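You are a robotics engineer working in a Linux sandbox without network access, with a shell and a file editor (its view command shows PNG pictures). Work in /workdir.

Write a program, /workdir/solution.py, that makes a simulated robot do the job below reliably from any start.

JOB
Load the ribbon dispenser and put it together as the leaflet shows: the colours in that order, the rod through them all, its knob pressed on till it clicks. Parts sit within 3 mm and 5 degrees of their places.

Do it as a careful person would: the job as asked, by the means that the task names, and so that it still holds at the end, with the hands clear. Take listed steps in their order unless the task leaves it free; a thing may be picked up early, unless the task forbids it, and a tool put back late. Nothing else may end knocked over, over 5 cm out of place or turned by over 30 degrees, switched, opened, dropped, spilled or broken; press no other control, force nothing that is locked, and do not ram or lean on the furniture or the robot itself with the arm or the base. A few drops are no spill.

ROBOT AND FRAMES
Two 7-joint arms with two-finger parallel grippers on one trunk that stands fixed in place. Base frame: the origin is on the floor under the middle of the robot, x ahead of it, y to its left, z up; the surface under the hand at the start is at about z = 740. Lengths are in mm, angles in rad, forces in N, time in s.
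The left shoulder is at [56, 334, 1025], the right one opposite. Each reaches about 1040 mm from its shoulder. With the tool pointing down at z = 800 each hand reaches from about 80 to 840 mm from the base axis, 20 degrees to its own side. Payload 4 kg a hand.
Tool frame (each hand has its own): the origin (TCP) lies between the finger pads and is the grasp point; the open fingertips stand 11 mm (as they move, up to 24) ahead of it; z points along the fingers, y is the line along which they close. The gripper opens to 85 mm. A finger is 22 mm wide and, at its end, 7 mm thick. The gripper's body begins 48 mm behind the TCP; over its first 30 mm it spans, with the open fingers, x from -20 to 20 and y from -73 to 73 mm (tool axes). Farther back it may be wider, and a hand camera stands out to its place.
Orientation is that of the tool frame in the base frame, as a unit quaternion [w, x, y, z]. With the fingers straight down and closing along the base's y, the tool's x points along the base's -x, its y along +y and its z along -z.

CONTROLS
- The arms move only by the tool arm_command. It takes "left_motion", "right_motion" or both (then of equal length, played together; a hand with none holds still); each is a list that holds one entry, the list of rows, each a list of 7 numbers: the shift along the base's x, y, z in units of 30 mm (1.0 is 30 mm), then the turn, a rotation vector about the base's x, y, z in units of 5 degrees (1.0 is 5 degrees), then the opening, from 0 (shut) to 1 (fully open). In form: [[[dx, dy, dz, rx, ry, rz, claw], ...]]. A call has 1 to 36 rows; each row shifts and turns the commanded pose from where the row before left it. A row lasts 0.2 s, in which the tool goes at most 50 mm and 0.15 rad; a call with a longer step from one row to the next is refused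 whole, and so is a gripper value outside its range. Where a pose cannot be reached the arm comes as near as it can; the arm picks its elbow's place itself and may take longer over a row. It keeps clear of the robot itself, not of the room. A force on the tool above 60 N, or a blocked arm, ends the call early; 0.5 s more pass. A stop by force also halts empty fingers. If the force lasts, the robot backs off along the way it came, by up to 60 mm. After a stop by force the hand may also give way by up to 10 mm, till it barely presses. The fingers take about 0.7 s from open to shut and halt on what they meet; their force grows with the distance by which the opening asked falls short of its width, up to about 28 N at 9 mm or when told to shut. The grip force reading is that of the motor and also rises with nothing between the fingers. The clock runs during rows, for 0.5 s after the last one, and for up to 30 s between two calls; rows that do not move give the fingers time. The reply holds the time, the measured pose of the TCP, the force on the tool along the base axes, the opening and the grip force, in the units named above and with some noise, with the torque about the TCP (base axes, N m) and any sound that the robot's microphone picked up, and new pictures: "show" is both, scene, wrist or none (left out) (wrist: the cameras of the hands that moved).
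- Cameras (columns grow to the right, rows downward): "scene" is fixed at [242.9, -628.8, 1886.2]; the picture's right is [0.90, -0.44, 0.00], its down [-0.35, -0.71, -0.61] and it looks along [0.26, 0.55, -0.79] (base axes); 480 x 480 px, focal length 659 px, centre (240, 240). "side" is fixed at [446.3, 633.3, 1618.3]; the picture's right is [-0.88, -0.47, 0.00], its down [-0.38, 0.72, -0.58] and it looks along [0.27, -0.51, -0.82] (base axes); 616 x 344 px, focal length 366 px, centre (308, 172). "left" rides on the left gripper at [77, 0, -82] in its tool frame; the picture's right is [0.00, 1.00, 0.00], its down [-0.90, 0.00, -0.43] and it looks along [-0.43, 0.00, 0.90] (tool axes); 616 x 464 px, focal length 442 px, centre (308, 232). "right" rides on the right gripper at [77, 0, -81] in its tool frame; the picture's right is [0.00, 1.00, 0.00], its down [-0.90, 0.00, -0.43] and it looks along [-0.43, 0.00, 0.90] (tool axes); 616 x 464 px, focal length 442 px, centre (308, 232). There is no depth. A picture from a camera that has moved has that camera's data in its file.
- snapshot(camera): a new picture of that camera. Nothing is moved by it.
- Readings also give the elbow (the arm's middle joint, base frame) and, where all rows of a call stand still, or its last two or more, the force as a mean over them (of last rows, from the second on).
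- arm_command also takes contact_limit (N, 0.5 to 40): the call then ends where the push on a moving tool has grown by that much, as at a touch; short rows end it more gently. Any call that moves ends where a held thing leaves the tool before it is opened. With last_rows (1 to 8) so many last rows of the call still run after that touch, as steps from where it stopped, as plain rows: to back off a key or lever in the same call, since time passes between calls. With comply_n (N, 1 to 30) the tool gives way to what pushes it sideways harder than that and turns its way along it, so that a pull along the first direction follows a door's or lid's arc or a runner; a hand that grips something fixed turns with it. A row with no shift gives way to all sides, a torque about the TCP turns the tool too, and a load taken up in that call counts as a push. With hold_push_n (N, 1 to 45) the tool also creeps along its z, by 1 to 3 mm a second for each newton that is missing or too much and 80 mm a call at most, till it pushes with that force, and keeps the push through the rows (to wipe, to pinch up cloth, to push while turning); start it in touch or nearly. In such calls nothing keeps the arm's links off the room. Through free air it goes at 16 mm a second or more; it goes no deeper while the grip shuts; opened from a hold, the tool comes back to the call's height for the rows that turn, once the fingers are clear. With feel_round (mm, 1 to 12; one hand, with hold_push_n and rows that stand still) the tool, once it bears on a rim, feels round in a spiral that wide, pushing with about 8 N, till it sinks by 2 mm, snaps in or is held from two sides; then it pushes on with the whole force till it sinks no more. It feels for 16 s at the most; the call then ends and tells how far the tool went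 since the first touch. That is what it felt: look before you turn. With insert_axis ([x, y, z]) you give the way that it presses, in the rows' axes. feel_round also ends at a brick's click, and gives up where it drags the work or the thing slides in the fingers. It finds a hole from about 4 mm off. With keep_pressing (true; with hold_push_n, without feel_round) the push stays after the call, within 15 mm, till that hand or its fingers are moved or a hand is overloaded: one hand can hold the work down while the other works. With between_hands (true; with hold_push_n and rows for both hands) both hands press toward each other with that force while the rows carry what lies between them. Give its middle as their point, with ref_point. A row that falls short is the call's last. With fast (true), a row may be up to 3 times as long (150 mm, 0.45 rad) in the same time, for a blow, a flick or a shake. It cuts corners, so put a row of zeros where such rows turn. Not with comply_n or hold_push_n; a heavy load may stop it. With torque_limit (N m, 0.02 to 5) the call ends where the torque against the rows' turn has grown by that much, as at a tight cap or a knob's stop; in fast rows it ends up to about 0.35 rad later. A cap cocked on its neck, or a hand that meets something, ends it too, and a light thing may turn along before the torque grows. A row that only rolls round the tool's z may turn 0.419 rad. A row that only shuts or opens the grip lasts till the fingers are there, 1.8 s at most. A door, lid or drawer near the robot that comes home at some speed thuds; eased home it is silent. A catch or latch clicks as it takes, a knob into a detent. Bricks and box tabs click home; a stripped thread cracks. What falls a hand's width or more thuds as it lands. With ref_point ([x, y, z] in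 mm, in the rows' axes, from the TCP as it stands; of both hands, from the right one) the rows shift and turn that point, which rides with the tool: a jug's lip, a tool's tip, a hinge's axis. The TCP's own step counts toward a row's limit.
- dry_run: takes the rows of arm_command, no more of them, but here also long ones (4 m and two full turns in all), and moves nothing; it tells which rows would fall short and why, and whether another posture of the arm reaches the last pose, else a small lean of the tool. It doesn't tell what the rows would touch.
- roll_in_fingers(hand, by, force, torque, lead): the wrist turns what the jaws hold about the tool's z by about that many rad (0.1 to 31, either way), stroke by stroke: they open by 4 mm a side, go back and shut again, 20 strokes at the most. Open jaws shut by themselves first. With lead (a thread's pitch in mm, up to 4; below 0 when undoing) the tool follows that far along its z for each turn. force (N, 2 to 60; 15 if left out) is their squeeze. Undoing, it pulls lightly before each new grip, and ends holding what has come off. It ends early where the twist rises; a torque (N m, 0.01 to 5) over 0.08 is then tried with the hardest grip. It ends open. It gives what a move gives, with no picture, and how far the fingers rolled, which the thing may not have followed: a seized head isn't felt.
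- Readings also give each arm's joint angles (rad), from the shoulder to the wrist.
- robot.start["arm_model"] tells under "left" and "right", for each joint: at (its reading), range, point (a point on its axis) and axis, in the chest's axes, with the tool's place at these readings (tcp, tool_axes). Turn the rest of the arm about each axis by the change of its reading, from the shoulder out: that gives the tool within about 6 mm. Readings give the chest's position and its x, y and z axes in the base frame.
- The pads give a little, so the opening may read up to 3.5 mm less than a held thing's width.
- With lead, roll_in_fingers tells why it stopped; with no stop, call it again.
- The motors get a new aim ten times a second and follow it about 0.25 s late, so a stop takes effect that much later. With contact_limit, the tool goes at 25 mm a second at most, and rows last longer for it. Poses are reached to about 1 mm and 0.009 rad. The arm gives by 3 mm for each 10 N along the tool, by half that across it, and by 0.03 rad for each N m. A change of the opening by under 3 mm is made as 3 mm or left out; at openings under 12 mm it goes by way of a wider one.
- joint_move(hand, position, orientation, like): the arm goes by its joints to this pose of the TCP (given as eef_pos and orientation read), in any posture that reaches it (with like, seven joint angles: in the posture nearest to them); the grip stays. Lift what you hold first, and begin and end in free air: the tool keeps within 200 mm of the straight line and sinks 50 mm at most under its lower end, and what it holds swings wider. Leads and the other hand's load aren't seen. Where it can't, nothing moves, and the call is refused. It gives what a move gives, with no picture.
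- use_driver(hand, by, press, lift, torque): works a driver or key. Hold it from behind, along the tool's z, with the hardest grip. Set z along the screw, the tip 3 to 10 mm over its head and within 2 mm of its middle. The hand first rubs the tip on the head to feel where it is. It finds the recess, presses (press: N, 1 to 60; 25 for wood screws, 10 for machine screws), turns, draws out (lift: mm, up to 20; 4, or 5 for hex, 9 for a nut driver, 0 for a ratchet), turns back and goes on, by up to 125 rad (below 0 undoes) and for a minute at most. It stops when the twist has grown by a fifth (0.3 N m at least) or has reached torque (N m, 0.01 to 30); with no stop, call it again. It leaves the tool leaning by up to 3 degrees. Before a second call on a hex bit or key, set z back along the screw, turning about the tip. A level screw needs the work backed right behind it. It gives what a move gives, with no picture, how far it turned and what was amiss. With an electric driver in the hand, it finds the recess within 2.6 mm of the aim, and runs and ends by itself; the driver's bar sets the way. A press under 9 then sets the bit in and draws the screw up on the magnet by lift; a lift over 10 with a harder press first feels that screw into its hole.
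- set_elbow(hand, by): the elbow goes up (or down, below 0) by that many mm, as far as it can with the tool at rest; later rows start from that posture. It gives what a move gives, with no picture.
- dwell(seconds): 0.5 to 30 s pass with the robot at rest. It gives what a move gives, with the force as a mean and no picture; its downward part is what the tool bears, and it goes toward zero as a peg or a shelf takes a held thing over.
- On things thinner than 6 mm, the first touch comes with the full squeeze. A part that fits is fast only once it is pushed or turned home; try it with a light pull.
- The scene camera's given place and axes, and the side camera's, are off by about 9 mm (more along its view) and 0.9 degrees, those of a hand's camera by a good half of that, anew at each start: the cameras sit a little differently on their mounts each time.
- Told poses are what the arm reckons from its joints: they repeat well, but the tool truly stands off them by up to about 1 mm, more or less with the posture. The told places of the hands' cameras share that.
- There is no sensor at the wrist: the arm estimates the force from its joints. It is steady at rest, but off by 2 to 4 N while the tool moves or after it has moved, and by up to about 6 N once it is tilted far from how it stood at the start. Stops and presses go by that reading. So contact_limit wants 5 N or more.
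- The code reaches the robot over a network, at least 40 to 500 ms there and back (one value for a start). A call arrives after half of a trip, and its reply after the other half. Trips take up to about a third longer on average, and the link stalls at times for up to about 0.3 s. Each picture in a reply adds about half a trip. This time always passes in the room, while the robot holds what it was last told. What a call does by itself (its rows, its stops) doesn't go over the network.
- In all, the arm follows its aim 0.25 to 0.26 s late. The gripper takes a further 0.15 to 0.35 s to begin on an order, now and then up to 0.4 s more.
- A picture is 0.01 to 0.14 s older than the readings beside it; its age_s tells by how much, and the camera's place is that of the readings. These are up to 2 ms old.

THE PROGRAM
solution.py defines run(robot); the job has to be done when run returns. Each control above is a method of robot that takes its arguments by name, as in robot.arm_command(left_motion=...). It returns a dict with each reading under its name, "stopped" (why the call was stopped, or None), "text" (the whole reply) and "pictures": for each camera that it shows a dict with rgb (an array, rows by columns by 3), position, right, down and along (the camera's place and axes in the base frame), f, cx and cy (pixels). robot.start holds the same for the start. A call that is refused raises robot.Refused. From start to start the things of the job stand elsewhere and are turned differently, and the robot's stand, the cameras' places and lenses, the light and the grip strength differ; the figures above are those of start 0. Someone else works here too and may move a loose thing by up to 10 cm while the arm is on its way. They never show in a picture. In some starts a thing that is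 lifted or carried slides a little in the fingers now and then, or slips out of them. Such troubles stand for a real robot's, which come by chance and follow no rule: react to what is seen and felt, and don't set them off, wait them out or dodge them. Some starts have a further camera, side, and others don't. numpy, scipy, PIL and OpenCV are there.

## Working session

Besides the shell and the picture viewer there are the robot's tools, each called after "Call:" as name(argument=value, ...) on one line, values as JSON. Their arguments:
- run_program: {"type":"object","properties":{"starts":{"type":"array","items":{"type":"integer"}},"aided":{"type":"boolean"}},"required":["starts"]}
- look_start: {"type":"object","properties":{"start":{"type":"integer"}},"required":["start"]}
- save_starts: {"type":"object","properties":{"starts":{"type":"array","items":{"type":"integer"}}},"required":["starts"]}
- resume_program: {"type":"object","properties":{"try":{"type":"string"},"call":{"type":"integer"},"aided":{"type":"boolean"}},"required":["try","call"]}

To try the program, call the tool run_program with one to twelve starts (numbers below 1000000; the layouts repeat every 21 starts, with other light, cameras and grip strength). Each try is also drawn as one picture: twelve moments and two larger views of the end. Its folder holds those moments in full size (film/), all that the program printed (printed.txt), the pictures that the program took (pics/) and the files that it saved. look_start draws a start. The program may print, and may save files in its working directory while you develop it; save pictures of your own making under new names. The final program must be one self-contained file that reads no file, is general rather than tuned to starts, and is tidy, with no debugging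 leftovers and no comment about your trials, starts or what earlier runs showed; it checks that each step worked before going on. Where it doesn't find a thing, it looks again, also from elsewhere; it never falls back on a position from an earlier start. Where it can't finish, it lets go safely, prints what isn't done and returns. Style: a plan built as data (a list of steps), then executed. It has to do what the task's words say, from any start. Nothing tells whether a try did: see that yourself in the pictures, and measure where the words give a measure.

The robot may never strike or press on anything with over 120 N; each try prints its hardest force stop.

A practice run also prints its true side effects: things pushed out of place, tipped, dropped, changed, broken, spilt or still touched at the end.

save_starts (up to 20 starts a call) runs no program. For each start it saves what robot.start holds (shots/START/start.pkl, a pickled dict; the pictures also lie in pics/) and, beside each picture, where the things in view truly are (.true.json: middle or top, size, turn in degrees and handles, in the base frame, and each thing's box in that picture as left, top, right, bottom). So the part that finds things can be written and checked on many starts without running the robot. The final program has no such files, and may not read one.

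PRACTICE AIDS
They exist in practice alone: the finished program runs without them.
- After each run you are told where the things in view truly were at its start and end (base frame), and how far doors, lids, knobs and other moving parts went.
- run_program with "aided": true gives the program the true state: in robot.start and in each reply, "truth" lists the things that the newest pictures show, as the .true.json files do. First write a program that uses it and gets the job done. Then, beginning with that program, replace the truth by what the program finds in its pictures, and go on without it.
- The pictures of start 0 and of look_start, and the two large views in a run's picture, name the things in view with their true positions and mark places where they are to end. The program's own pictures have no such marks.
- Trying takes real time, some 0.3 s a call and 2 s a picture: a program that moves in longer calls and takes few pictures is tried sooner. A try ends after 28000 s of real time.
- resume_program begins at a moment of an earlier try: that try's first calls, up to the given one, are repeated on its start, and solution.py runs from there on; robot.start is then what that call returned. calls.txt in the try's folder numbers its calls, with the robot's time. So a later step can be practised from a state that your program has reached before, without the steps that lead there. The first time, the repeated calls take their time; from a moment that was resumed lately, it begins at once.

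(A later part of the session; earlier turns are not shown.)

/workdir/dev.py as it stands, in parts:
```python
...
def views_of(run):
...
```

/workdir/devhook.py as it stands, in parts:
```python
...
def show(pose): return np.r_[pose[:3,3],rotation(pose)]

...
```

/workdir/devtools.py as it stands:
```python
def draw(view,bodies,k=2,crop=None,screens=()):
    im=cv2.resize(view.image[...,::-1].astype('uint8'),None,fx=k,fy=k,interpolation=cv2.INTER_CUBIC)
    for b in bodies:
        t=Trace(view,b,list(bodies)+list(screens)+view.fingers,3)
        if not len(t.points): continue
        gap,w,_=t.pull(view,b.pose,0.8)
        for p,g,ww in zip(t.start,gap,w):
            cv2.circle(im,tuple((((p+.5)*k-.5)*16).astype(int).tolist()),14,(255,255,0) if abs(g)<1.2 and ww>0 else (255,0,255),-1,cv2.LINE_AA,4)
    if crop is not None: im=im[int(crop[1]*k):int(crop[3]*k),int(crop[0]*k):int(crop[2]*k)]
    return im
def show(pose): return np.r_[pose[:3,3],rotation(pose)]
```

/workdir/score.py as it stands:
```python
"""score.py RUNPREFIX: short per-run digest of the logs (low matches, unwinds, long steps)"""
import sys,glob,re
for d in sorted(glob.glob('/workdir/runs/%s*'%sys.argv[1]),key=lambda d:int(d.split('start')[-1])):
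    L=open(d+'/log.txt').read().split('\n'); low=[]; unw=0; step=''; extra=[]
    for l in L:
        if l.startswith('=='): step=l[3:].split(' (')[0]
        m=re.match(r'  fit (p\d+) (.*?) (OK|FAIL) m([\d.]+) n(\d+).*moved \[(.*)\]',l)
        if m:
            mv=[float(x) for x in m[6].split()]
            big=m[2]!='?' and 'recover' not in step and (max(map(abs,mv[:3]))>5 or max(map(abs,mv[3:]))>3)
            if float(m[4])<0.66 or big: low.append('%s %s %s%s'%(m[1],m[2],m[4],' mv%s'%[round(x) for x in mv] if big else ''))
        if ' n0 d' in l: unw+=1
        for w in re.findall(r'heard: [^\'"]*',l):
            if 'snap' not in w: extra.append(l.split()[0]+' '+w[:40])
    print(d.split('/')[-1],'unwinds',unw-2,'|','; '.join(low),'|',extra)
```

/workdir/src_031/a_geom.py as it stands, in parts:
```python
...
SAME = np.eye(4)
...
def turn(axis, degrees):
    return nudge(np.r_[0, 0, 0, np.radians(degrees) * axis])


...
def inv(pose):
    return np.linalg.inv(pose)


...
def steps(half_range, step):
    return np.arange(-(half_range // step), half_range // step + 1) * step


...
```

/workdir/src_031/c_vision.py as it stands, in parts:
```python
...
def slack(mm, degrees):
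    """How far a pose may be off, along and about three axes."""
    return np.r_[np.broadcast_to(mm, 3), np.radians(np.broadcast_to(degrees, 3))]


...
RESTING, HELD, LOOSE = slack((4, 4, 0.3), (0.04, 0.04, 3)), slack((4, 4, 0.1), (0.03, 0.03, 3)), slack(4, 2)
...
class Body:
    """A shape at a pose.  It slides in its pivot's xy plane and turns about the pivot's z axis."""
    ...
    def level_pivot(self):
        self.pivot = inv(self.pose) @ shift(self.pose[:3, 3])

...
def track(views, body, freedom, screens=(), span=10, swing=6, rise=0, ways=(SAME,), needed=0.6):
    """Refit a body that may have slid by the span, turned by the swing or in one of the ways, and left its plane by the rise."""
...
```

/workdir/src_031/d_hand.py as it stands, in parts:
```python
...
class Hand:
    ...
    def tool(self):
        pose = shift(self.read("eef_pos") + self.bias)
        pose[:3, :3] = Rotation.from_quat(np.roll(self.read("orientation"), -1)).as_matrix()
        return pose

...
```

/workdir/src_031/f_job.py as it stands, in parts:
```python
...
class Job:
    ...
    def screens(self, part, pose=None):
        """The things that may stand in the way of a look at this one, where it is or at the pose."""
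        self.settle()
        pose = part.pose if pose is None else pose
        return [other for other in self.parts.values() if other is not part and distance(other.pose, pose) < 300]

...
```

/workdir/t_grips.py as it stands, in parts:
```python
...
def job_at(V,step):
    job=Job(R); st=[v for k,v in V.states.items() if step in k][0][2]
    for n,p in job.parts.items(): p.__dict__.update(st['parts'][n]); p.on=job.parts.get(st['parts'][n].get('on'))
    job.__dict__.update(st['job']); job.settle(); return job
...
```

```bash
cd /workdir && python score.py 032 | cut -c1-900; ./C 032_start26 218 302 190
```

```text
032_start24 unwinds 1 |  | []
032_start25 unwinds 1 |  | []
032_start26 unwinds 11 | p20 green reel 0.88 mv[0, 0, 6, 0, 0, 0]; p49 panel 0.35; p53 frame 0.00; p54 panel 0.93 mv[2, -7, 0, 0, 0, 0]; p69 panel 0.65; p70 panel 0.64; p82 panel 0.47; p86 panel 0.50; p93 panel 0.47; p99 panel 0.55; p102 frame 0.00; p102 panel 0.42; p104 frame 0.00; p104 panel 0.45; p106 frame 0.00; p106 panel 0.48; p113 panel 0.64; p115 panel 0.64; p117 panel 0.58; p117 panel 0.58; p118 panel 0.59; p118 panel 0.59; p119 panel 0.53; p119 panel 0.53; p121 panel 0.54; p121 panel 0.60 mv[0, -3, 2, -11, 0, 0]; p123 panel 0.57; p123 panel 0.57 mv[0, 1, -3, 4, 0, 1]; p125 panel 0.62; p125 panel 0.62; p126 panel 0.59; p126 panel 0.59; p127 panel 0.55; p127 panel 0.55; p131 panel 0.97 mv[-1, 6, 0, 0, 0, 0]; p134 panel 0.89 mv[1, -7, 2, -1, 0, 0]; p145 lid 0.76 mv[-2, 0, -3, 0, -2, 5] | ['c248 heard: thud']
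032_start27 unwinds 1 |  | []
032_start28 unwinds 2 | p54 frame 0.65 | []
032_start29 unwinds 1 | p33 knob 0.90 mv[-8, 1, 0, 0, 0, -1]; p51 lid 0.63 | []
 c218 t502 r n5 d[0. 0. 0.] @ [460.8, -10.2, 820.2] F [1.6, -1.3, 2.8] o 12.0 
 c219 t504 r n5 d[0. 0. 70.] @ [460.8, -9.7, 890.6] F [2.2, -1.8, 0.6] o 12.0 
 fit p46 frame OK m0.89 n419 [497.57 -8.84 739.74 -0.01 0. 1.11]
 fit p46 guide OK m0.97 n180 [460.7 -10.88 750.83 -0.09 0.05 1.13]
== draw the rack within reach (call 220, t504)
 c221 t508 r n15 d[-30.2 -340.7 129.3] r[-0.3 0.4 89.] @ [430.0, -350.9, 1019.1] F [1.3, 0.5, 1.2] o 12.0 
 c222 t512 l n9 d[142.3 222.1 -154.3] r[-0.4 -8. -6.] @ [653.1, 363.1, 843.1] F [1.3, 0.5, -0.1] o 43.2 
 fit p47 rack OK m0.92 n246 [728.87 355.73 738.46 -0.01 -0.07 -6.09]
 c224 t516 l n10 d[1. 0.9 -71.6] r[-0. -0.1 -0.1] @ [654.5, 363.8, 772.4] F [0.4, -0.9, -0.6] o 43.2 {'cl': 8} 
 c225 t517 l n1 d[0. 0. 0.] @ [654.6, 363.7, 772.3] F [-0.3, -0.5, -0.7] o 27.2 
 c226 t521 l n14 d[-110.8 0.3 0.] @ [543.7, 364.3, 772.1] F [1.4, 0.3, 0.6] o 27.2 
 c227 t522 l n1 d[0. 0. 0.] @ [543.3, 364.3, 772.1] F [0.5, 0.4, 0.7] o 42.8 
 c228 t523 l n2 d[0. 0. 70.] @ [543.7, 364.1, 842.6] F [0.6, 2.0, -0.5] o 42.8 
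 c229 t526 l n7 d[12.4 -8.6 170.7] r[-1.3 -24.9 6.1] @ [556.0, 355.5, 1012.2] F [-0.3, -0.5, -0.8] o 85.2 
 fit p48 rack OK m0.99 n359 [617.9 354.67 738.69 0.11 -0.29 -6.1]
== slot in the back panel (call 230, t526)
 c231 t532 l n18 d[160.9 -11.4 -120.2] r[-15.3 17. 83.9] @ [717.6, 344.2, 891.9] F [-0.2, -0.3, -0.9] o 20.0 
 fit p49 panel FAIL m0.35 n172 [716.64 344.11 748. 0. 0. -6.1]
!! TROUBLE the panel is not where it was
== recover slot in the back panel#232
 c233 t534 l n1 d[0. 0. 0.] @ [717.5, 344.1, 892.0] F [-0.5, -0.2, -1.0] o 20.0 
 c234 t535 r n1 d[0. 0. 0.] @ [430.3, -350.4, 1018.8] F [1.2, -0.8, 1.8] o 12.0 
 c235 t540 l n18 d[-163.9 10.1 161.7] r[15.3 -17. -83.9] @ [554.3, 353.5, 1053.6] F [0.5, -0.1, 0.2] o 85.2 
 fit p50 ? OK m0.95 n426 [617.91 354.59 739.17 -0.01 -0.01 -6.08]
 c237 t548 l n5 d[98.6 -9.9 -0.3] @ [653.2, 344.4, 1052.9] F [1.3, 0.0, -0.2] o 85.2 
 out p51 panel OK m0.79 n272 mid [716. 344. 781.] z-row [0.03 0.12 0.99] yaw -6
 c239 t556 l n6 d[-46.3 0. -121.5] r[0. -19. -0.] @ [606.4, 343.7, 932.1] F [0.8, -0.6, -0.5] o 85.2 
 c241 t559 l n8 d[109.8 -0. 36.5] r[0. 36. 0.] @ [716.2, 344.3, 968.2] F [-1.0, 0.0, -1.2] o 85.2 
 fit p53 frame FAIL m0.00 n0 [497.57 -8.84 740. 0. 0. 1.11]
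 fit p53 panel OK m0.83 n454 [717.06 343.46 746.97 -0.08 -1.75 -6.11]
 out p53 panel OK m0.85 n444 mid [716. 344. 774.] z-row [0.08 0. 1.] yaw -6
== slot in the back panel (call 242, t559)
 c243 t572 l n17 d[-7.7 5.4 -83.8] r[-14.2 9.3 83.2] @ [708.6, 350.4, 884.9] F [0.3, -0.1, -1.0] o 20.0 
 fit p54 panel OK m0.93 n164 [720.19 336.62 741.56 -0.23 -4.75 -6.01]
 c245 t577 l n10 d[7.2 -7.5 -69.4] r[-0. 0. 0.1] @ [716.2, 342.1, 816.1] F [0.1, -1.1, 0.5] o 20.0 {'cl': 8} 
 c246 t578 l n1 d[0. 0. 0.] @ [715.9, 342.0, 816.0] F [1.4, -1.2, 0.1] o 4.0 
 c247 t581 l n7 d[0.5 -0.4 95.] r[0.1 0.5 -0.2] @ [716.8, 341.1, 911.0] F [-1.8, 0.5, -2.2] o 4.0 
 c248 t584 l n14 d[-180.7 -345.2 -3.8] r[0.2 4.2 7.3] @ [591.2, 101.1, 910.8] F [0.2, -0.4, -0.5] o 0.0 ['heard: thud', 'STOP 10 : the held thing left the tool; the commanded pose is now the
!! TROUBLE the panel slipped out of the fingers
== recover slot in the back panel#248
 c249 t584 l n1 d[0. 0. 0.] @ [591.2, 101.1, 910.8] F [-0.2, -0.5, -1.0] o 0.0 
 c250 t585 r n1 d[0. 0. 0.] @ [430.3, -350.5, 1018.8] F [0.2, -0.6, 1.4] o 12.0 
 c251 t591 l n20 d[-63.4 -4.2 143.5] r[23.2 -21.6 -88.6] @ [528.6, 97.8, 1055.1] F [2.6, 0.6, 0.8] o 85.2 
 out p55 panel OK m1.00 n313 mid [588. 141. 745.] z-row [1. 0.02 -0.] yaw -1
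 c253 t607 l n7 d[-49.8 44.6 -157.7] r[-0. -19. -0.] @ [478.8, 142.5, 897.5] F [1.4, -0.1, -0.2] o 85.2 
 c255 t608 l n2 d[0. 0. 73.6] @ [477.4, 142.5, 970.9] F [1.1, 0.6, -0.2] o 85.2 
 c256 t614 l n0 d[0. 0. 0.] @ [430.1, 350.2, 1019.9] F [-1.4, -0.3, -0.4] o 85.2 
 c257 t616 l n9 d[156.8 -208.9 -87.4] r[0. -8. 0.] @ [586.7, 141.0, 932.0] F [-0.6, 1.9, 0.9] o 85.2 
 fit p57 frame OK m0.93 n265 [498.04 -9.4 739.85 -0.04 0.01 0.91]
 fit p57 panel OK m0.87 n605 [621.07 140.79 744.92 1.2 -90.18 -2.2]
 out p57 panel FAIL m0.87 n605 mid [588. 141. 745.] z-row [1. 0.04 -0.] yaw -1
 out p57 panel OK m1.00 n313 mid [588. 141. 745.] z-row [1. -0.02 0.] yaw 179
 c259 t630 l n8 d[-110. 0. -36.4] r[0. -36. -0.] @ [477.0, 141.4, 896.3] F [0.4, 0.6, -0.3] o 85.2 
 c261 t633 l n8 d[110.2 -0.3 36.8] r[-0. 36. 0.] @ [587.8, 140.7, 932.4] F [0.0, -1.2, -0.8] o 85.2 
 fit p59 frame OK m0.91 n265 [498.28 -9.16 739.7 -0.04 0.01 0.93]
 fit p59 panel OK m0.90 n605 [555.76 141.69 744.82 -126.27 3.08 -126.81]
 out p59 panel FAIL m0.90 n605 mid [588. 141. 745.] z-row [1. -0.04 0.] yaw 179
 out p59 panel OK m0.68 n314 mid [543. -2. 806.] z-row [-0.01 -0.01 -1.] yaw 1
 c263 t647 l n9 d[-156.6 209.1 87.3] r[0. 8. -0.] @ [430.0, 350.0, 1019.8] F [-1.3, -0.5, 0.2] o 85.2 
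 c264 t651 r n11 d[2. 348.1 -63.1] r[-0. -43.9 -0.] @ [431.8, -1.4, 955.3] F [0.3, -1.8, 3.3] o 85.2 
 c266 t654 r n8 d[110. 0.6 37.] r[0. 36. 0.] @ [542.3, -1.6, 993.2] F [0.3, 0.7, 2.8] o 85.2 
 fit p61 frame OK m0.75 n660 [498.47 -6.69 740.48 0. -0.02 1.01]
 fit p61 panel OK m0.67 n595 [543.66 0.33 823.72 -1.67 179.75 0.07]
 out p61 panel OK m0.67 n595 mid [544. 0. 791.] z-row [-0. 0. -1.] yaw 1
== slot in the back panel (call 267, t654)
 c268 t668 r n11 d[-111.8 -348.1 26.8] r[-0. 8.2 -0.] @ [429.9, -350.0, 1020.0] F [0.7, -0.9, 1.8] o 85.2 
 c269 t673 l n16 d[113.7 -349.7 -117.3] r[-0.1 -0.2 91.1] @ [544.4, 0.9, 903.2] F [-1.6, 0.5, -0.8] o 20.0 
 fit p62 panel OK m0.68 n259 [542.12 -0.42 758.45 0.05 -0.17 0.89]
 c271 t678 l n10 d[-1.7 -0.8 -70.2] r[-0. 0.1 -0.2] @ [542.3, -1.1, 832.2] F [0.5, 0.5, 0.7] o 20.0 {'cl': 8} 
 c272 t679 l n1 d[0. 0. 0.] @ [542.1, -0.9, 833.6] F [0.9, 0.0, 0.4] o 0.0 
 c273 t680 l n1 d[0. 0. 0.] @ [542.1, -0.9, 833.5] F [1.0, 0.2, 0.4] o 20.0 
!! TROUBLE the panel is not between the fingers
== recover slot in the back panel#273
 c274 t682 l n1 d[0. 0. 37.3] @ [541.9, -0.9, 869.2] F [1.2, 1.1, -0.5] o 20.0 
 c275 t683 r n1 d[0. 0. 0.] @ [430.2, -349.7, 1019.8] F [1.0, -1.0, 1.5] o 85.2 
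 c276 t688 l n16 d[-111.9 350.9 150.] r[0.1 0.1 -90.9] @ [430.8, 350.7, 1019.8] F [0.5, -0.4, -1.6] o 20.0 
 c277 t690 r n11 d[46.9 349.6 34.1] r[-0. -25. -0.] @ [477.7, -0.3, 1053.8] F [0.4, -0.2, 2.5] o 85.2 
 out p63 panel OK m1.00 n339 mid [589. 143. 746.] z-row [1. 0.04 -0.] yaw -1
 c279 t709 r n11 d[-46.6 -349.4 -34.1] r[-0.1 25. 0.] @ [430.1, -349.8, 1019.9] F [1.7, 0.1, 2.2] o 85.2 
 c280 t714 l n9 d[48.1 -206.6 -123.1] r[-0. -44. 0.] @ [478.8, 144.2, 896.7] F [2.2, -1.5, 0.5] o 84.8 
 c282 t715 l n2 d[0. 0. 73.3] @ [478.3, 144.4, 969.8] F [-0.1, -1.7, 0.3] o 84.8 
 c283 t721 l n0 d[0. 0. 0.] @ [430.2, 350.2, 1020.5] F [1.3, -0.1, -1.0] o 84.8 
 c284 t724 l n9 d[158.1 -206.6 -86.7] r[0. -8. 0.] @ [588.4, 143.5, 933.0] F [0.8, -0.4, -0.4] o 84.8 
 fit p65 frame OK m0.92 n256 [498. -9.21 739.81 -0.04 0. 0.93]
 fit p65 panel OK m0.89 n605 [620.84 140.95 745.31 1.17 -90.46 -2.24]
 out p65 panel FAIL m0.90 n605 mid [588. 141. 745.] z-row [1. 0.04 -0.01] yaw -1
 out p65 panel OK m1.00 n339 mid [589. 143. 746.] z-row [-1. -0.04 -0.] yaw 179
 c286 t738 l n8 d[-110. -0. -36.8] r[-0. -36. 0.] @ [477.8, 144.1, 896.7] F [0.2, 0.7, 1.0] o 84.8 
 c288 t741 l n8 d[110.2 0.7 36.4] r[0. 36. -0.] @ [588.7, 144.6, 933.4] F [-0.2, -0.7, -0.1] o 84.8 
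 fit p67 frame OK m0.92 n260 [498.22 -9.32 739.81 -0.03 0.01 0.95]
 fit p67 panel OK m0.81 n606 [620.65 140.82 745.89 -127.3 -1.67 124.42]
 out p67 panel FAIL m0.81 n606 mid [588. 141. 745.] z-row [-1. -0.04 -0.02] yaw 179
 out p67 panel OK m0.69 n280 mid [540. -1. 794.] z-row [0.01 0.12 -0.99] yaw 1
 c290 t754 l n9 d[-157.6 206.5 86.6] r[-0. 8. -0.] @ [431.0, 350.9, 1020.2] F [1.2, -0.1, -1.2] o 84.8 
 c291 t757 r n11 d[-1. 349.2 -75.3] r[-0.1 -44. -0.] @ [429.2, -0.3, 944.5] F [0.7, -1.5, 4.1] o 85.2 
 c293 t758 r n1 d[0. 0. 25.1] @ [429.3, -0.3, 969.2] F [1.0, -1.1, 3.8] o 85.2 
 c294 t764 r n0 d[0. 0. 0.] @ [429.7, -350.1, 1019.8] F [1.3, -0.5, 0.2] o 85.2 
 c295 t767 r n11 d[109. 349.2 -38.9] r[0. -8. 0.] @ [538.9, -0.3, 980.9] F [-0.1, -0.3, 1.2] o 85.2 
 fit p69 frame OK m0.76 n550 [498.67 -6.65 740.43 -0. 0. 1.]
 fit p69 panel OK m0.65 n593 [543.74 -11.94 823.69 -1.65 179.63 0.48]
 out p69 panel OK m0.66 n594 mid [544. -12. 791.] z-row [-0. 0. -1.] yaw 1
== slot in the back panel (call 296, t767)
 c297 t780 r n11 d[-108.6 -348.5 38.5] r[0. 8. -0.] @ [429.3, -349.4, 1019.7] F [1.3, -1.2, 2.7] o 85.2 
 c298 t785 l n16 d[113.7 -361.7 -117.1] r[-0. -0.1 90.9] @ [544.8, -11.1, 902.6] F [-1.4, 0.0, -1.2] o 19.6 
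 fit p70 panel OK m0.64 n230 [542.3 -13.33 758.59 0.08 -0.09 0.91]
 c300 t789 l n10 d[-1.8 -2.2 -69.8] @ [543.0, -12.3, 832.5] F [-1.6, -0.5, -0.3] o 19.6 {'cl': 8} 
 c301 t790 l n1 d[0. 0. 0.] @ [543.0, -12.3, 832.7] F [-1.5, -0.9, -0.2] o 0.0 
 c302 t792 l n1 d[0. 0. 0.] @ [543.0, -12.3, 832.7] F [-1.7, -0.7, 0.0] o 20.0 
```

View /workdir/runs/032_start26/film.png

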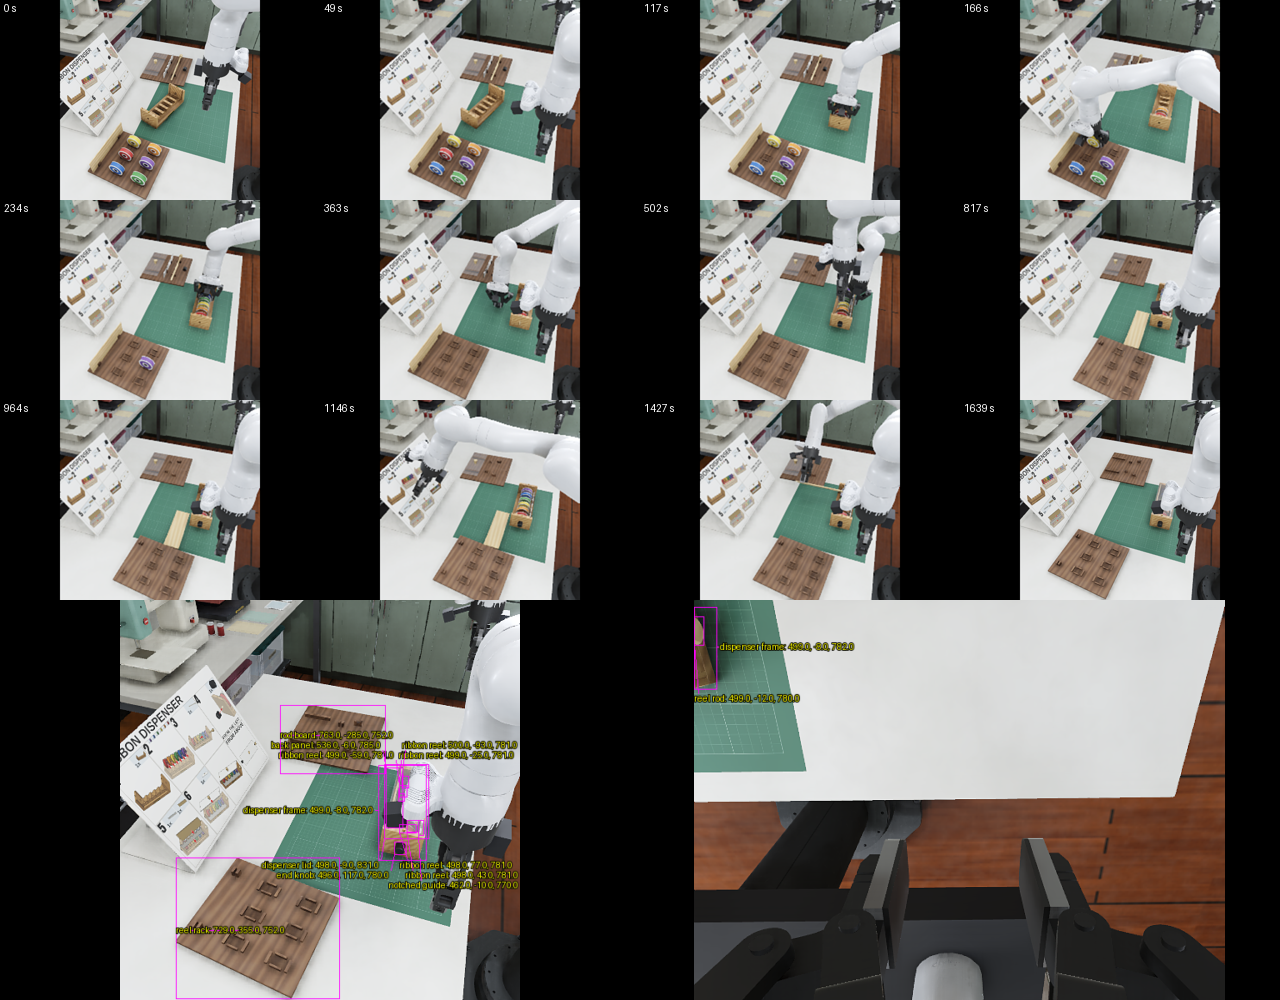

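```bash
cd /workdir && cat dev.py t_find.py montage.py | head -80; R=runs/032_start26; python montage.py v/m.png 3 0.8 $R/f049.jpg $R/f051.jpg $R/f053.jpg $R/f054.jpg $R/f056.jpg $R/f057.jpg
```

```text
import pickle,sys,json,time,glob
import numpy as np
np.set_printoptions(suppress=True,linewidth=200,precision=2)
for f in sorted(glob.glob('/workdir/src/*.py')): exec(compile(open(f).read(),f,'exec'))
from montage import montage
exec(open('/workdir/devtools.py').read())
def load(run): return pickle.load(open('/workdir/runs/%s/shots.pkl'%run,'rb'))
def views_of(run):
    d=pickle.load(open('/workdir/runs/%s/dev.pkl'%run,'rb')); files=sorted(f for f in glob.glob('/workdir/runs/%s/pics/*.png'%run) if not f.split('/')[-1].startswith('000'))
    top=max(p[0] for p in d['pics']); files=files[len(files)-top:] if len(files)>=top else ['/workdir/runs/%s/f%03d.jpg'%(run,k+1) for k in range(top)]
    out={}
    class L(dict):
        def __missing__(s,n):
            _,rec,op,me,drawn=[p for p in d['pics'] if p[0]==n][0]
            if np.shape(me)==(6,): me=MOUNT@nudge(me)
            v=View({**rec,'rgb':cv2.imread(files[n-1])[...,::-1]},op,me); v.drawn=dict(drawn); s[n]=v; return v
    r=L(); r.states=d['states']; return r
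def st_parts(V,step):
    st=[v for k,v in V.states.items() if step in k][0][2]; P=make_parts()
    for n,p in P.items(): p.__dict__.update(st['parts'][n]); p.on=P.get(st['parts'][n].get('on'))
    return P
"""t_find.py run recover-state-substring part overview_pic"""
from t_grips import *
def spot_of(v):
    c=v.camera; d=c[:3,:3]@np.array([0,-0.08,1]); return (c[:3,3]+d*(TABLE-c[2,3])/d[2])[:2]
def test(run,state,name,pics,out=None):
    V=views_of(run)
    for n in pics:
        job=job_at(V,state); p=job.parts[name]; p.on=None; v=V[n]; t=time.time(); res=[]
        job.overviews=lambda part:[(spot_of(v),v)]
        def conf(part):
            b=Body(p.shape,p.pose); fit([v],b,slack(.01,.01),job.screens(p)); res.append(b); return b.match>0.75
        job.confirm=conf
        with suppress(Trouble): job.find_part(p)
        print(run,name,'p%d'%n,'%.0fs'%(time.time()-t),[('%.2f'%b.match,b.seen,place(b.pose,b.shape.middle).round().tolist(),b.pose[2,:3].round(2).tolist()) for b in res])
if __name__=='__main__': test(sys.argv[1],sys.argv[2],sys.argv[3],[int(a) for a in sys.argv[4:]])
import sys,cv2,numpy as np
def montage(ims,cols,scale=1):
    h=max(i.shape[0] for i in ims); w=max(i.shape[1] for i in ims)
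    rows=(len(ims)+cols-1)//cols
    M=np.zeros((rows*h,cols*w,3),np.uint8)
    for k,i in enumerate(ims):
        M[k//cols*h:k//cols*h+i.shape[0],k%cols*w:k%cols*w+i.shape[1]]=i
    if scale!=1: M=cv2.resize(M,None,fx=scale,fy=scale,interpolation=cv2.INTER_AREA if scale<1 else cv2.INTER_CUBIC)
    return M
if __name__=='__main__':
    out=sys.argv[1]; cols=int(sys.argv[2]); sc=float(sys.argv[3])
    cv2.imwrite(out,montage([cv2.imread(f) for f in sys.argv[4:]],cols,sc))
```

View /workdir/v/m.png

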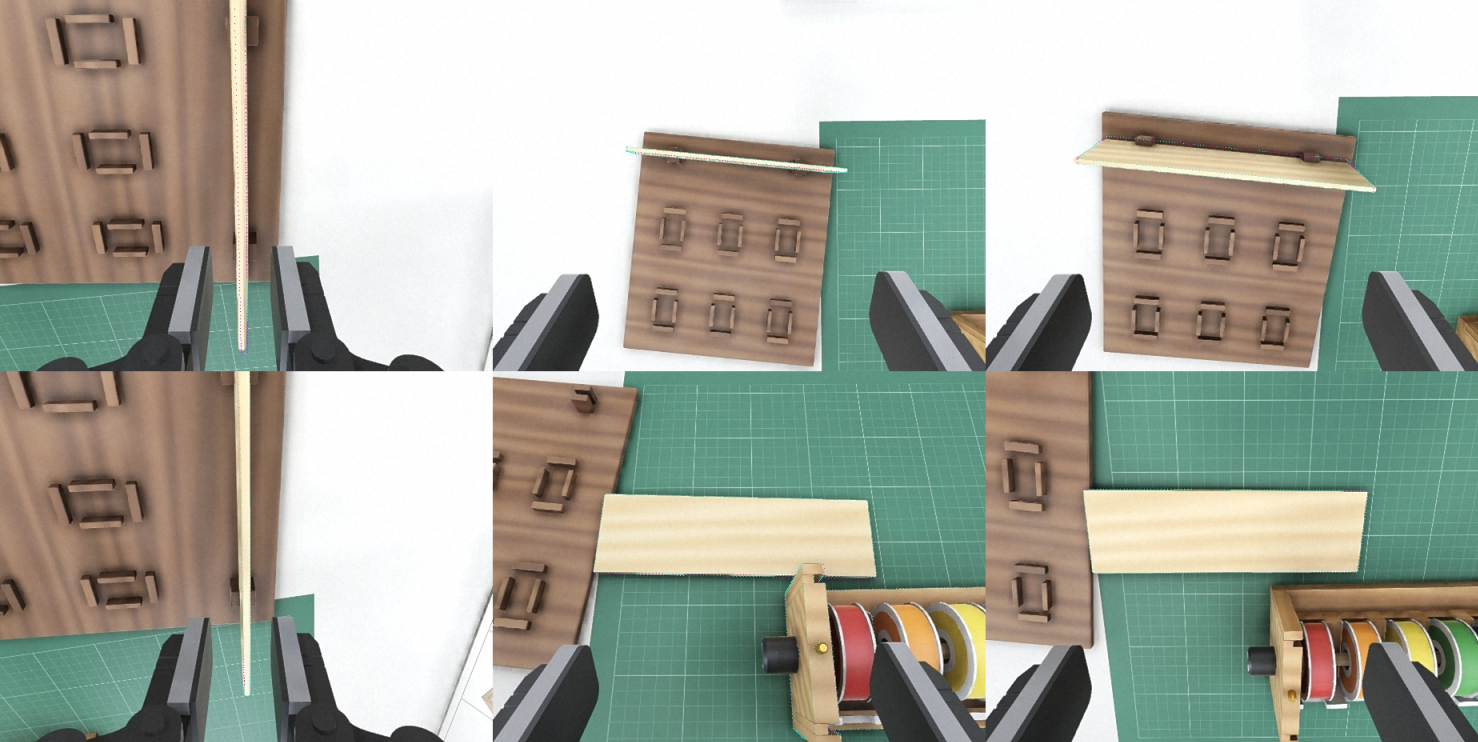

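```bash
cd /workdir && cat > t_w.py <<'E'
from dev import *
for run in sys.argv[1:]:
    V=views_of(run); print(run)
    for n in [1,2,3,4,5,6,7,9,10,11,30,34,40,45,49,51]+([56,57,59] if '26' in run else []):
        v=V[n]; px=v.image[::4,::4].reshape(-1,3); d=px.min(1); w=px[d>=np.percentile(d,92)].mean(0)
        print('  p%d'%n,'L' if v.tool[1,3]>0 else 'R',w.round(),(w/w.mean()).round(3),'mean',px.mean().round(), 'median',np.median(px.mean(1)).round())
E
python t_w.py 032_start26 032_start24
```

```text
032_start26
  p1 R [239. 246. 248.] [0.98 1.01 1.02] mean 159.0 median 141.0
  p2 R [246. 252. 253.] [0.98 1.01 1.01] mean 165.0 median 153.0
  p3 L [255. 255. 255.] [1. 1. 1.] mean 161.0 median 137.0
  p4 L [241. 242. 244.] [0.99 1.   1.01] mean 174.0 median 191.0
  p5 R [253. 255. 255.] [1. 1. 1.] mean 176.0 median 167.0
  p6 L [255. 255. 255.] [1. 1. 1.] mean 184.0 median 192.0
  p7 L [250. 251. 252.] [1. 1. 1.] mean 150.0 median 131.0
  p9 R [233. 235. 236.] [0.99 1.   1.  ] mean 133.0 median 128.0
  p10 L [236. 237. 238.] [0.99 1.   1.  ] mean 130.0 median 120.0
  p11 L [214. 215. 216.] [1. 1. 1.] mean 128.0 median 125.0
  p30 R [234. 236. 237.] [0.99 1.   1.  ] mean 145.0 median 123.0
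  p34 L [179. 193. 176.] [0.98 1.06 0.97] mean 108.0 median 115.0
  p40 L [222. 221. 219.] [1.   1.   0.99] mean 115.0 median 117.0
  p45 L [251. 252. 254.] [0.99 1.   1.01] mean 128.0 median 119.0
  p49 L [255. 255. 255.] [1. 1. 1.] mean 170.0 median 144.0
  p51 L [255. 255. 255.] [1. 1. 1.] mean 191.0 median 235.0
  p56 L [238. 229. 204.] [1.06 1.02 0.91] mean 131.0 median 124.0
  p57 L [244. 237. 219.] [1.05 1.02 0.94] mean 136.0 median 128.0
  p59 L [250. 244. 224.] [1.04 1.02 0.94] mean 139.0 median 132.0
032_start24
  p1 R [227. 218. 204.] [1.05 1.01 0.94] mean 146.0 median 171.0
  p2 R [254. 253. 237.] [1.02 1.02 0.95] mean 154.0 median 130.0
  p3 L [232. 236. 227.] [1.   1.02 0.98] mean 124.0 median 118.0
  p4 L [229. 234. 225.] [1.   1.02 0.98] mean 143.0 median 123.0
  p5 R [235. 226. 210.] [1.05 1.01 0.94] mean 146.0 median 135.0
  p6 L [226. 230. 222.] [1.   1.02 0.98] mean 137.0 median 119.0
  p7 L [243. 247. 238.] [1.   1.02 0.98] mean 140.0 median 128.0
  p9 R [240. 245. 238.] [1.   1.02 0.99] mean 137.0 median 122.0
  p10 L [229. 231. 219.] [1.01 1.02 0.97] mean 116.0 median 103.0
  p11 L [222. 221. 214.] [1.01 1.01 0.98] mean 118.0 median 116.0
  p30 R [230. 236. 230.] [0.99 1.02 0.99] mean 130.0 median 116.0
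  p34 L [224. 228. 223.] [1.   1.01 0.99] mean 99.0 median 98.0
  p40 L [245. 250. 240.] [1.   1.02 0.98] mean 104.0 median 102.0
  p45 R [254. 250. 233.] [1.03 1.02 0.95] mean 165.0 median 168.0
  p49 L [232. 235. 225.] [1.   1.02 0.98] mean 117.0 median 107.0
  p51 R [243. 231. 211.] [1.06 1.01 0.92] mean 146.0 median 140.0
```

```bash
cd /workdir && cat ed.py t_grips.py devtools.py; for r in runs/02[89]* runs/03*; do awk '/^== slot in the back/{p=1} p&&/fit p.* panel/{print FILENAME, $0; exit}' $r/log.txt; done | sed -E 's/ +/ /g' | cut -c1-150
```

```text
def sub(path,pairs):
    s=open(path).read()
    for a,b in pairs:
        assert s.count(a)==1,(path,a,s.count(a))
        s=s.replace(a,b)
    open(path,'w').write(s)
def between(path,a,b,new):
    s=open(path).read(); i=s.index(a); j=s.index(b,i); open(path,'w').write(s[:i]+new+s[j:])
from dev import *
import sys
class R: start={'chest position':(0.1,0.2,1024.8)}
def job_at(V,step):
    job=Job(R); st=[v for k,v in V.states.items() if step in k][0][2]
    for n,p in job.parts.items(): p.__dict__.update(st['parts'][n]); p.on=job.parts.get(st['parts'][n].get('on'))
    job.__dict__.update(st['job']); job.settle(); return job
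def desc(part,grips,c):
    h,hand,pose,grip=c
    if not hand: return 'none'
    i=[k for k,g in enumerate(grips) if np.allclose(g,grip) or np.allclose(MIRROR@g@MIRROR,grip)][0]
    return '%.1f %s g%d'%(h,hand.name[0],i)
if __name__=='__main__':
  for run in sys.argv[1:]:
    V=views_of(run); out=[]
    for step,name,hs,sp in [('stand the frame','frame','lr',0),*[('load the '+c,c+' reel','l',0) for c in HUES],('thread','rod','r',0),('lay the knob','knob','rl',1),('press the knob','knob','l',0),('in the guide','guide','rl',0),('draw the rack','rack','l',0),('back panel','panel','lr',0),('put the lid','lid','r',0)]:
        try: job=job_at(V,step)
        except IndexError: continue
        p=job.parts[name]; hands=[job.left if c=='l' else job.right for c in hs]; g=p.spare_grips if sp else p.grips
        t=time.time(); c=job.choose_grip(p,hands,g); out.append('%s %s (%.1fs)'%(name[:6],desc(p,g,c),time.time()-t))
    print(run,' | '.join(out))
def draw(view,bodies,k=2,crop=None,screens=()):
    im=cv2.resize(view.image[...,::-1].astype('uint8'),None,fx=k,fy=k,interpolation=cv2.INTER_CUBIC)
    for b in bodies:
        t=Trace(view,b,list(bodies)+list(screens)+view.fingers,3)
        if not len(t.points): continue
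        gap,w,_=t.pull(view,b.pose,0.8)
        for p,g,ww in zip(t.start,gap,w):
            cv2.circle(im,tuple((((p+.5)*k-.5)*16).astype(int).tolist()),14,(255,255,0) if abs(g)<1.2 and ww>0 else (255,0,255),-1,cv2.LINE_AA,4)
    if crop is not None: im=im[int(crop[1]*k):int(crop[3]*k),int(crop[0]*k):int(crop[2]*k)]
    return im
def show(pose): return np.r_[pose[:3,3],rotation(pose)]
runs/028_start12/log.txt fit p55 panel OK m1.00 n258 [742.56 329.83 748.08 -0.01 0.06 11.54] moved [0.1 2.55 0.08 0. 0.06 0.07]
runs/028_start14/log.txt fit p44 panel OK m1.00 n257 [736.61 423.26 748.03 -0. -0.05 -2.96] moved [ 0.1 2.98 0.03 0. -0.05 0.05]
runs/028_start15/log.txt fit p65 panel OK m1.00 n259 [749.46 356.17 748.04 0. -0.02 6.78] moved [ 0.29 3.22 0.04 0. -0.02 0.07]
runs/028_start16/log.txt fit p44 panel OK m1.00 n257 [748.05 329.47 748.02 -0. -0. 1.65] moved [ 0.43 2.27 0.02 -0. -0. 0. ]
runs/028_start17/log.txt fit p44 panel OK m1.00 n164 [739.35 416.27 748.02 0. -0. 7.46] moved [ 0.49 2.34 0.02 0. -0. 0.04]
runs/028_start18/log.txt fit p45 panel OK m0.99 n167 [743.41 412.24 748. 0. 0. 17.37] moved [ 0.53 2.97 -0. 0. 0. 0.07]
runs/028_start19/log.txt fit p44 panel OK m1.00 n167 [739.15 410.92 748.02 -0. -0. -4.85] moved [ 0.45 1.9 0.02 -0. -0. 0.09]
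runs/028_start20/log.txt fit p48 panel OK m0.81 n262 [749.28 370.96 748.07 -0. -0.02 -9.78] moved [ 0.31 2.23 0.07 0. -0.02 0.08]
runs/028_start9/log.txt fit p50 panel OK m0.98 n257 [744.31 297. 748.09 -0. -0.01 -0.83] moved [ 0.02 2.83 0.09 -0. -0.01 -0.02]
runs/029_start22/log.txt fit p63 panel OK m0.99 n254 [740.41 289.14 748.05 0. -0.01 -9.72] moved [ 0.31 2.87 0.05 0. -0.01 0.17]
runs/030_start1/log.txt fit p52 panel OK m0.88 n254 [743.78 288.85 748.06 0. 0.02 -10.1 ] moved [ 0.2 2.6 0.06 -0. 0.02 -0.01]
runs/030_start4/log.txt fit p74 panel OK m1.00 n167 [736.94 462.59 748.03 0. 0. -4.86] moved [0.36 2.94 0.03 0. 0. 0.14]
runs/030_start5/log.txt fit p52 panel OK m0.73 n256 [738.98 349.16 747.93 0. 0.06 -5.94] moved [-2.24 1.2 -0.07 0. 0.06 -0.02]
runs/030_start6/log.txt fit p58 panel OK m1.00 n264 [737.6 225.53 748.04 0. 0.05 -2.27] moved [ 0.42 2.53 0.04 -0. 0.05 0.08]
runs/031_start10/log.txt fit p63 panel OK m1.00 n251 [743.15 327.83 748.06 -0. 0.03 5.01] moved [1.02 2.32 0.06 0. 0.03 0.01]
runs/031_start12/log.txt fit p69 panel OK m0.84 n248 [738.29 336.86 747.93 -0. 0.04 11.19] moved [-2.8 10.46 -0.07 -0. 0.04 -0.16]
runs/031_start13/log.txt fit p59 panel OK m1.00 n257 [739.51 330.63 748.06 0. -0.02 -1.86] moved [ 0.31 2.82 0.06 0. -0.02 0.14]
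runs/031_start9/log.txt fit p68 panel OK m0.84 n257 [743.79 297.2 748.08 -0. -0.03 -0.75] moved [-0.11 2.89 0.08 0. -0.03 0.05]
runs/032_start24/log.txt fit p44 panel OK m0.99 n162 [698.57 466.33 747.96 0. 0. 11.58] moved [ 1.46 2. -0.04 0. -0. 0.05]
runs/032_start25/log.txt fit p44 panel OK m1.00 n251 [705.28 463.85 747.98 0. 0.02 -4.69] moved [ 0.25 2.69 -0.02 0. 0.02 0.18]
runs/032_start26/log.txt fit p49 panel FAIL m0.35 n172 [716.64 344.11 748. 0. 0. -6.1 ] moved [0. 0. 0. 0. 0. 0.]
runs/032_start27/log.txt fit p44 panel OK m0.92 n260 [705.05 226.35 748.01 0. -0.01 -2.21] moved [ 0.88 1.72 0.01 0. -0.01 0. ]
runs/032_start28/log.txt fit p44 panel OK m0.97 n254 [692.63 487.46 748.06 0.01 -0.05 17.73] moved [ 0.82 3.25 0.06 0. -0.05 -0.02]
runs/032_start29/log.txt fit p42 panel OK m0.98 n252 [730.3 410.49 748.07 0. 0.06 -3.19] moved [-0.49 3.3 0.07 0. 0.06 0.08]
```

```bash
cd /workdir && for r in runs/031* runs/032*; do grep -B1 '^  out p' $r/log.txt | awk -v r=$(basename $r) '/^  fit/{f=1;next} /^  out/{ if(f) print r,$0; f=0} /^--/{f=0} /^  view/{f=0}' ; done | sed -E 's/ +/ /g' | cut -c1-120
```

```text
031_start10 out p40 guide OK m0.62 n722 mid [ 591. -135. 771.] z-row [ 0. -0.05 1. ] yaw 2
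031_start10 out p44 guide FAIL m0.36 n685 mid [507. 188. 770.] z-row [ 0.47 0.17 -0.86] yaw -91
031_start10 out p46 guide FAIL m0.34 n685 mid [465. 189. 762.] z-row [ 0.49 0.2 -0.85] yaw -91
031_start10 out p48 guide OK m0.82 n731 mid [576. -33. 782.] z-row [ 0.93 -0.37 -0. ] yaw -51
031_start10 out p52 guide OK m0.84 n730 mid [570. -18. 783.] z-row [ 0.92 -0.33 0.21] yaw -52
031_start10 out p66 panel OK m0.79 n591 mid [588. 67. 741.] z-row [1. 0. 0.03] yaw 174
031_start10 out p79 lid OK m0.85 n737 mid [ 750. -282. 773.] z-row [-0.03 0. 1. ] yaw -0
031_start11 out p37 knob OK m0.88 n240 mid [629. 35. 750.] z-row [-0. 0.04 1. ] yaw 18
031_start11 out p44 guide OK m0.94 n729 mid [ 757. -244. 768.] z-row [ 0.95 -0.07 0.31] yaw -17
031_start11 out p47 guide OK m0.93 n729 mid [ 757. -244. 769.] z-row [ 0.95 -0.07 0.3 ] yaw -17
031_start11 out p50 guide OK m0.94 n729 mid [ 757. -244. 769.] z-row [ 0.95 -0.07 0.3 ] yaw -17
031_start11 out p53 guide OK m0.93 n729 mid [ 757. -244. 768.] z-row [ 0.95 -0.07 0.3 ] yaw -17
031_start11 out p56 guide OK m0.93 n729 mid [ 757. -244. 768.] z-row [ 0.95 -0.07 0.3 ] yaw -17
031_start11 out p59 guide OK m0.93 n729 mid [ 757. -244. 769.] z-row [ 0.95 -0.07 0.3 ] yaw -17
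031_start11 out p62 guide OK m0.94 n729 mid [ 757. -244. 768.] z-row [ 0.95 -0.07 0.3 ] yaw -17
031_start12 out p31 rod OK m0.97 n648 mid [ 706. -355. 766.] z-row [ 0. -0. 1.] yaw -0
031_start12 out p44 guide FAIL m0.57 n673 mid [ 633. -348. 762.] z-row [ 0.21 -0.03 -0.98] yaw 0
031_start12 out p46 guide OK m0.88 n727 mid [ 731. -296. 760.] z-row [ 0.84 -0. 0.54] yaw -0
031_start12 out p50 guide OK m0.81 n717 mid [ 641. -245. 751.] z-row [ 1. -0. -0.04] yaw 158
031_start12 out p54 guide OK m0.79 n714 mid [ 617. -234. 750.] z-row [ 1. -0. -0.04] yaw 158
031_start12 out p58 guide OK m0.87 n722 mid [ 583. -220. 742.] z-row [ 1. -0. -0.01] yaw 163
031_start12 out p72 panel OK m0.88 n622 mid [741. 327. 781.] z-row [-0. -0. 1.] yaw -169
031_start13 out p37 knob OK m0.91 n256 mid [592. -5. 750.] z-row [ 0. 1. -0.01] yaw 34
031_start13 out p46 guide OK m0.68 n724 mid [ 654. -264. 773.] z-row [0.01 0. 1. ] yaw 0
031_start13 out p50 guide OK m0.91 n690 mid [519. -92. 746.] z-row [ 0.97 -0. 0.24] yaw 174
031_start13 out p62 panel OK m0.82 n575 mid [533. 85. 741.] z-row [-1. 0. 0.02] yaw 3
031_start8 out p35 knob OK m0.90 n257 mid [596. 99. 751.] z-row [ 0.01 1. -0. ] yaw 8
031_start8 out p44 guide OK m0.84 n719 mid [ 582. -177. 751.] z-row [ 1. -0. -0.04] yaw -155
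031_start8 out p48 guide OK m0.93 n737 mid [601. 6. 751.] z-row [ 0.99 -0.09 -0.08] yaw -91
031_start8 out p52 guide OK m0.89 n741 mid [603. -11. 751.] z-row [ 1. -0.08 -0.05] yaw -90
031_start8 out p56 guide OK m0.91 n737 mid [605. -22. 746.] z-row [ 1. -0.03 -0.07] yaw -89
031_start8 out p60 guide OK m0.93 n736 mid [606. -36. 745.] z-row [ 1. -0.03 -0.07] yaw -92
031_start8 out p64 guide OK m0.93 n737 mid [610. -42. 745.] z-row [ 1. -0.02 -0.07] yaw -88
031_start8 out p68 guide OK m0.94 n740 mid [611. -63. 744.] z-row [ 1. -0.01 -0.07] yaw -88
031_start9 out p22 green reel OK m0.94 n547 mid [607. 361. 778.] z-row [ 0. -0.01 1. ] yaw -1
031_start9 out p41 knob OK m0.91 n247 mid [632. 43. 750.] z-row [0. 0.01 1. ] yaw 127
031_start9 out p48 guide OK m0.65 n663 mid [ 707. -325. 765.] z-row [ 0. 0. -1.] yaw -0
031_start9 out p52 guide OK m0.67 n663 mid [ 707. -325. 765.] z-row [ 0. 0. -1.] yaw -0
031_start9 out p57 guide OK m0.83 n728 mid [622. -1. 743.] z-row [1. 0. 0.01] yaw 29
031_start9 out p71 panel OK m0.87 n622 mid [745. 292. 781.] z-row [0. 0. 1.] yaw -1
032_start26 out p38 knob OK m0.87 n245 mid [557. 139. 751.] z-row [-0. -0. 1.] yaw -80
032_start26 out p53 panel OK m0.85 n444 mid [716. 344. 774.] z-row [0.08 0. 1. ] yaw -6
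032_start26 out p57 panel FAIL m0.87 n605 mid [588. 141. 745.] z-row [ 1. 0.04 -0. ] yaw -1
032_start26 out p59 panel FAIL m0.90 n605 mid [588. 141. 745.] z-row [ 1. -0.04 0. ] yaw 179
032_start26 out p61 panel OK m0.67 n595 mid [544. 0. 791.] z-row [-0. 0. -1.] yaw 1
032_start26 out p65 panel FAIL m0.90 n605 mid [588. 141. 745.] z-row [ 1. 0.04 -0.01] yaw -1
032_start26 out p67 panel FAIL m0.81 n606 mid [588. 141. 745.] z-row [-1. -0.04 -0.02] yaw 179
032_start26 out p69 panel OK m0.66 n594 mid [544. -12. 791.] z-row [-0. 0. -1.] yaw 1
032_start26 out p73 panel FAIL m0.90 n603 mid [588. 141. 745.] z-row [ 1. 0.03 -0.01] yaw -1
032_start26 out p75 panel FAIL m0.85 n606 mid [588. 141. 745.] z-row [ 1. -0.04 0.02] yaw 179
032_start26 out p77 panel FAIL m0.77 n328 mid [527. -10. 751.] z-row [-0.09 0. 1. ] yaw 1
032_start26 out p79 panel FAIL m0.70 n608 mid [587. 87. 743.] z-row [ 1. -0.04 0.01] yaw 180
032_start26 out p82 panel FAIL m0.47 n527 mid [455. -7. 802.] z-row [-0.02 -0.02 -1. ] yaw 1
032_start26 out p84 panel FAIL m0.71 n435 mid [462. -21. 755.] z-row [ 0.01 -0. 1. ] yaw -179
032_start26 out p86 panel FAIL m0.50 n532 mid [455. -3. 801.] z-row [-0.02 -0.02 -1. ] yaw 0
032_start26 out p89 panel FAIL m0.79 n606 mid [588. 141. 745.] z-row [-1. -0.04 -0.02] yaw 179
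032_start26 out p91 panel FAIL m0.90 n605 mid [588. 141. 745.] z-row [ 1. 0.04 -0. ] yaw -1
032_start26 out p93 panel FAIL m0.48 n509 mid [543. 7. 785.] z-row [-0.04 0.2 0.98] yaw -2
032_start26 out p95 panel FAIL m0.85 n607 mid [588. 141. 745.] z-row [-1. -0.04 -0.02] yaw 179
032_start26 out p99 panel FAIL m0.55 n612 mid [543. 50. 791.] z-row [-0.04 0.01 1. ] yaw 1
032_start26 out p102 panel FAIL m0.42 n625 mid [940. 223. 764.] z-row [ 0.52 0.3 -0.8 ] yaw 171
032_start26 out p104 panel FAIL m0.45 n678 mid [936. 208. 785.] z-row [ 0.52 -0.36 0.77] yaw -10
032_start26 out p106 panel FAIL m0.48 n624 mid [923. 173. 775.] z-row [-0.01 -0.04 -1. ] yaw 171
032_start26 out p109 panel FAIL m0.86 n605 mid [588. 141. 745.] z-row [1. 0.04 0.01] yaw -1
032_start26 out p111 panel FAIL m0.91 n603 mid [588. 141. 745.] z-row [-1. -0.04 -0.01] yaw 179
032_start26 out p113 panel OK m0.63 n616 mid [589. 196. 747.] z-row [ 1. 0.04 -0. ] yaw -1
032_start26 out p130 panel OK m0.85 n622 mid [654. -32. 742.] z-row [ 1. -0. -0.] yaw 0
```

```bash
cd /workdir && cat > t7.py <<'E'
from t_grips import *
def go(run,step,name,pic):
    V=views_of(run); job=job_at(V,step); p=job.parts[name]; v=V[pic]; out=[]
    for fr,ways in ((RESTING,(SAME,)),(slack((4,4,.3),(2,2,3)),(SAME,)),(RESTING,[turn(Y,a) for a in steps(4,2)])):
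        b=Body(p.shape,p.pose); b.level_pivot(); ok=track([v],b,fr,job.screens(p),needed=0.1,ways=ways)
        out.append('m%.2f n%d %s'%(b.match,b.seen,show(inv(p.pose)@b.pose).round(1)))
    print(run,name,' | '.join(out))
for r,n in (('032_start26',49),('032_start24',44),('032_start25',44),('032_start27',44),('032_start28',44),('032_start29',42),('031_start9',68),('031_start12',69),('030_start5',52),('028_start20',48)):
    go(r,'slot in the back','panel',n)
E
python t7.py
```

```text
032_start26 panel m0.35 n172 [ 0.3  3.6  0.  -0.   0.  -0.4] | m0.98 n252 [ 0.8  3.5 -0.  -0.2 -2.2  0.1] | m0.92 n252 [ 0.7  3.4  0.1 -0.  -2.1  0.1]
032_start24 panel m0.99 n162 [ 1.5  2.  -0.   0.  -0.   0. ] | m1.00 n172 [ 1.9  0.9 -0.   1.1 -0.4  0. ] | m0.99 n162 [ 1.5  2.  -0.   0.  -0.   0. ]
032_start25 panel m1.00 n251 [ 0.3  2.7 -0.   0.   0.   0.2] | m1.00 n222 [ 0.2 -0.1 -0.   2.5  0.1  0.2] | m1.00 n251 [ 0.3  2.7 -0.   0.   0.   0.2]
032_start27 panel m0.92 n260 [ 0.9  1.7  0.   0.  -0.   0. ] | m0.99 n231 [ 0.9 -0.9  0.1  2.8 -0.1  0.1] | m0.92 n260 [ 0.9  1.7  0.   0.  -0.   0. ]
032_start28 panel m0.97 n254 [ 0.8  3.3  0.1  0.  -0.  -0. ] | m1.00 n231 [ 0.9  1.6  0.1  1.7 -0.2 -0. ] | m0.97 n254 [ 0.8  3.3  0.1  0.  -0.  -0. ]
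032_start29 panel m0.98 n252 [-0.5  3.3  0.1  0.   0.1  0.1] | m0.99 n230 [-0.6  1.6  0.   1.5  0.2  0.1] | m0.97 n252 [-0.5  3.1  0.   0.   0.1  0.1]
031_start9 panel m0.84 n257 [-0.1  2.9  0.1  0.  -0.   0. ] | m0.79 n253 [-0.1  2.4  0.   0.4 -0.2  0.1] | m0.84 n257 [-0.1  2.9  0.1  0.  -0.   0. ]
031_start12 panel m0.84 n248 [-2.8 10.5 -0.1 -0.   0.  -0.2] | m0.86 n255 [ 0.7  3.1 -0.  -0.5 -2.7  0. ] | m0.76 n255 [ 0.2  2.7  0.1 -0.  -2.1  0.1]
030_start5 panel m0.72 n254 [-2.4  1.2 -0.  -0.   0.1 -0.1] | m0.86 n219 [-2.8  8.  -0.1  2.2  0.9 -0.1] | m0.74 n254 [-3.7  1.3 -0.   0.   1.9  0.1]
028_start20 panel m0.81 n262 [ 0.4  2.3  0.1  0.  -0.   0.1] | m0.81 n242 [ 0.4  2.5  0.  -0.3  0.4 -0. ] | m0.81 n262 [ 0.4  2.3  0.1  0.  -0.   0.1]
```

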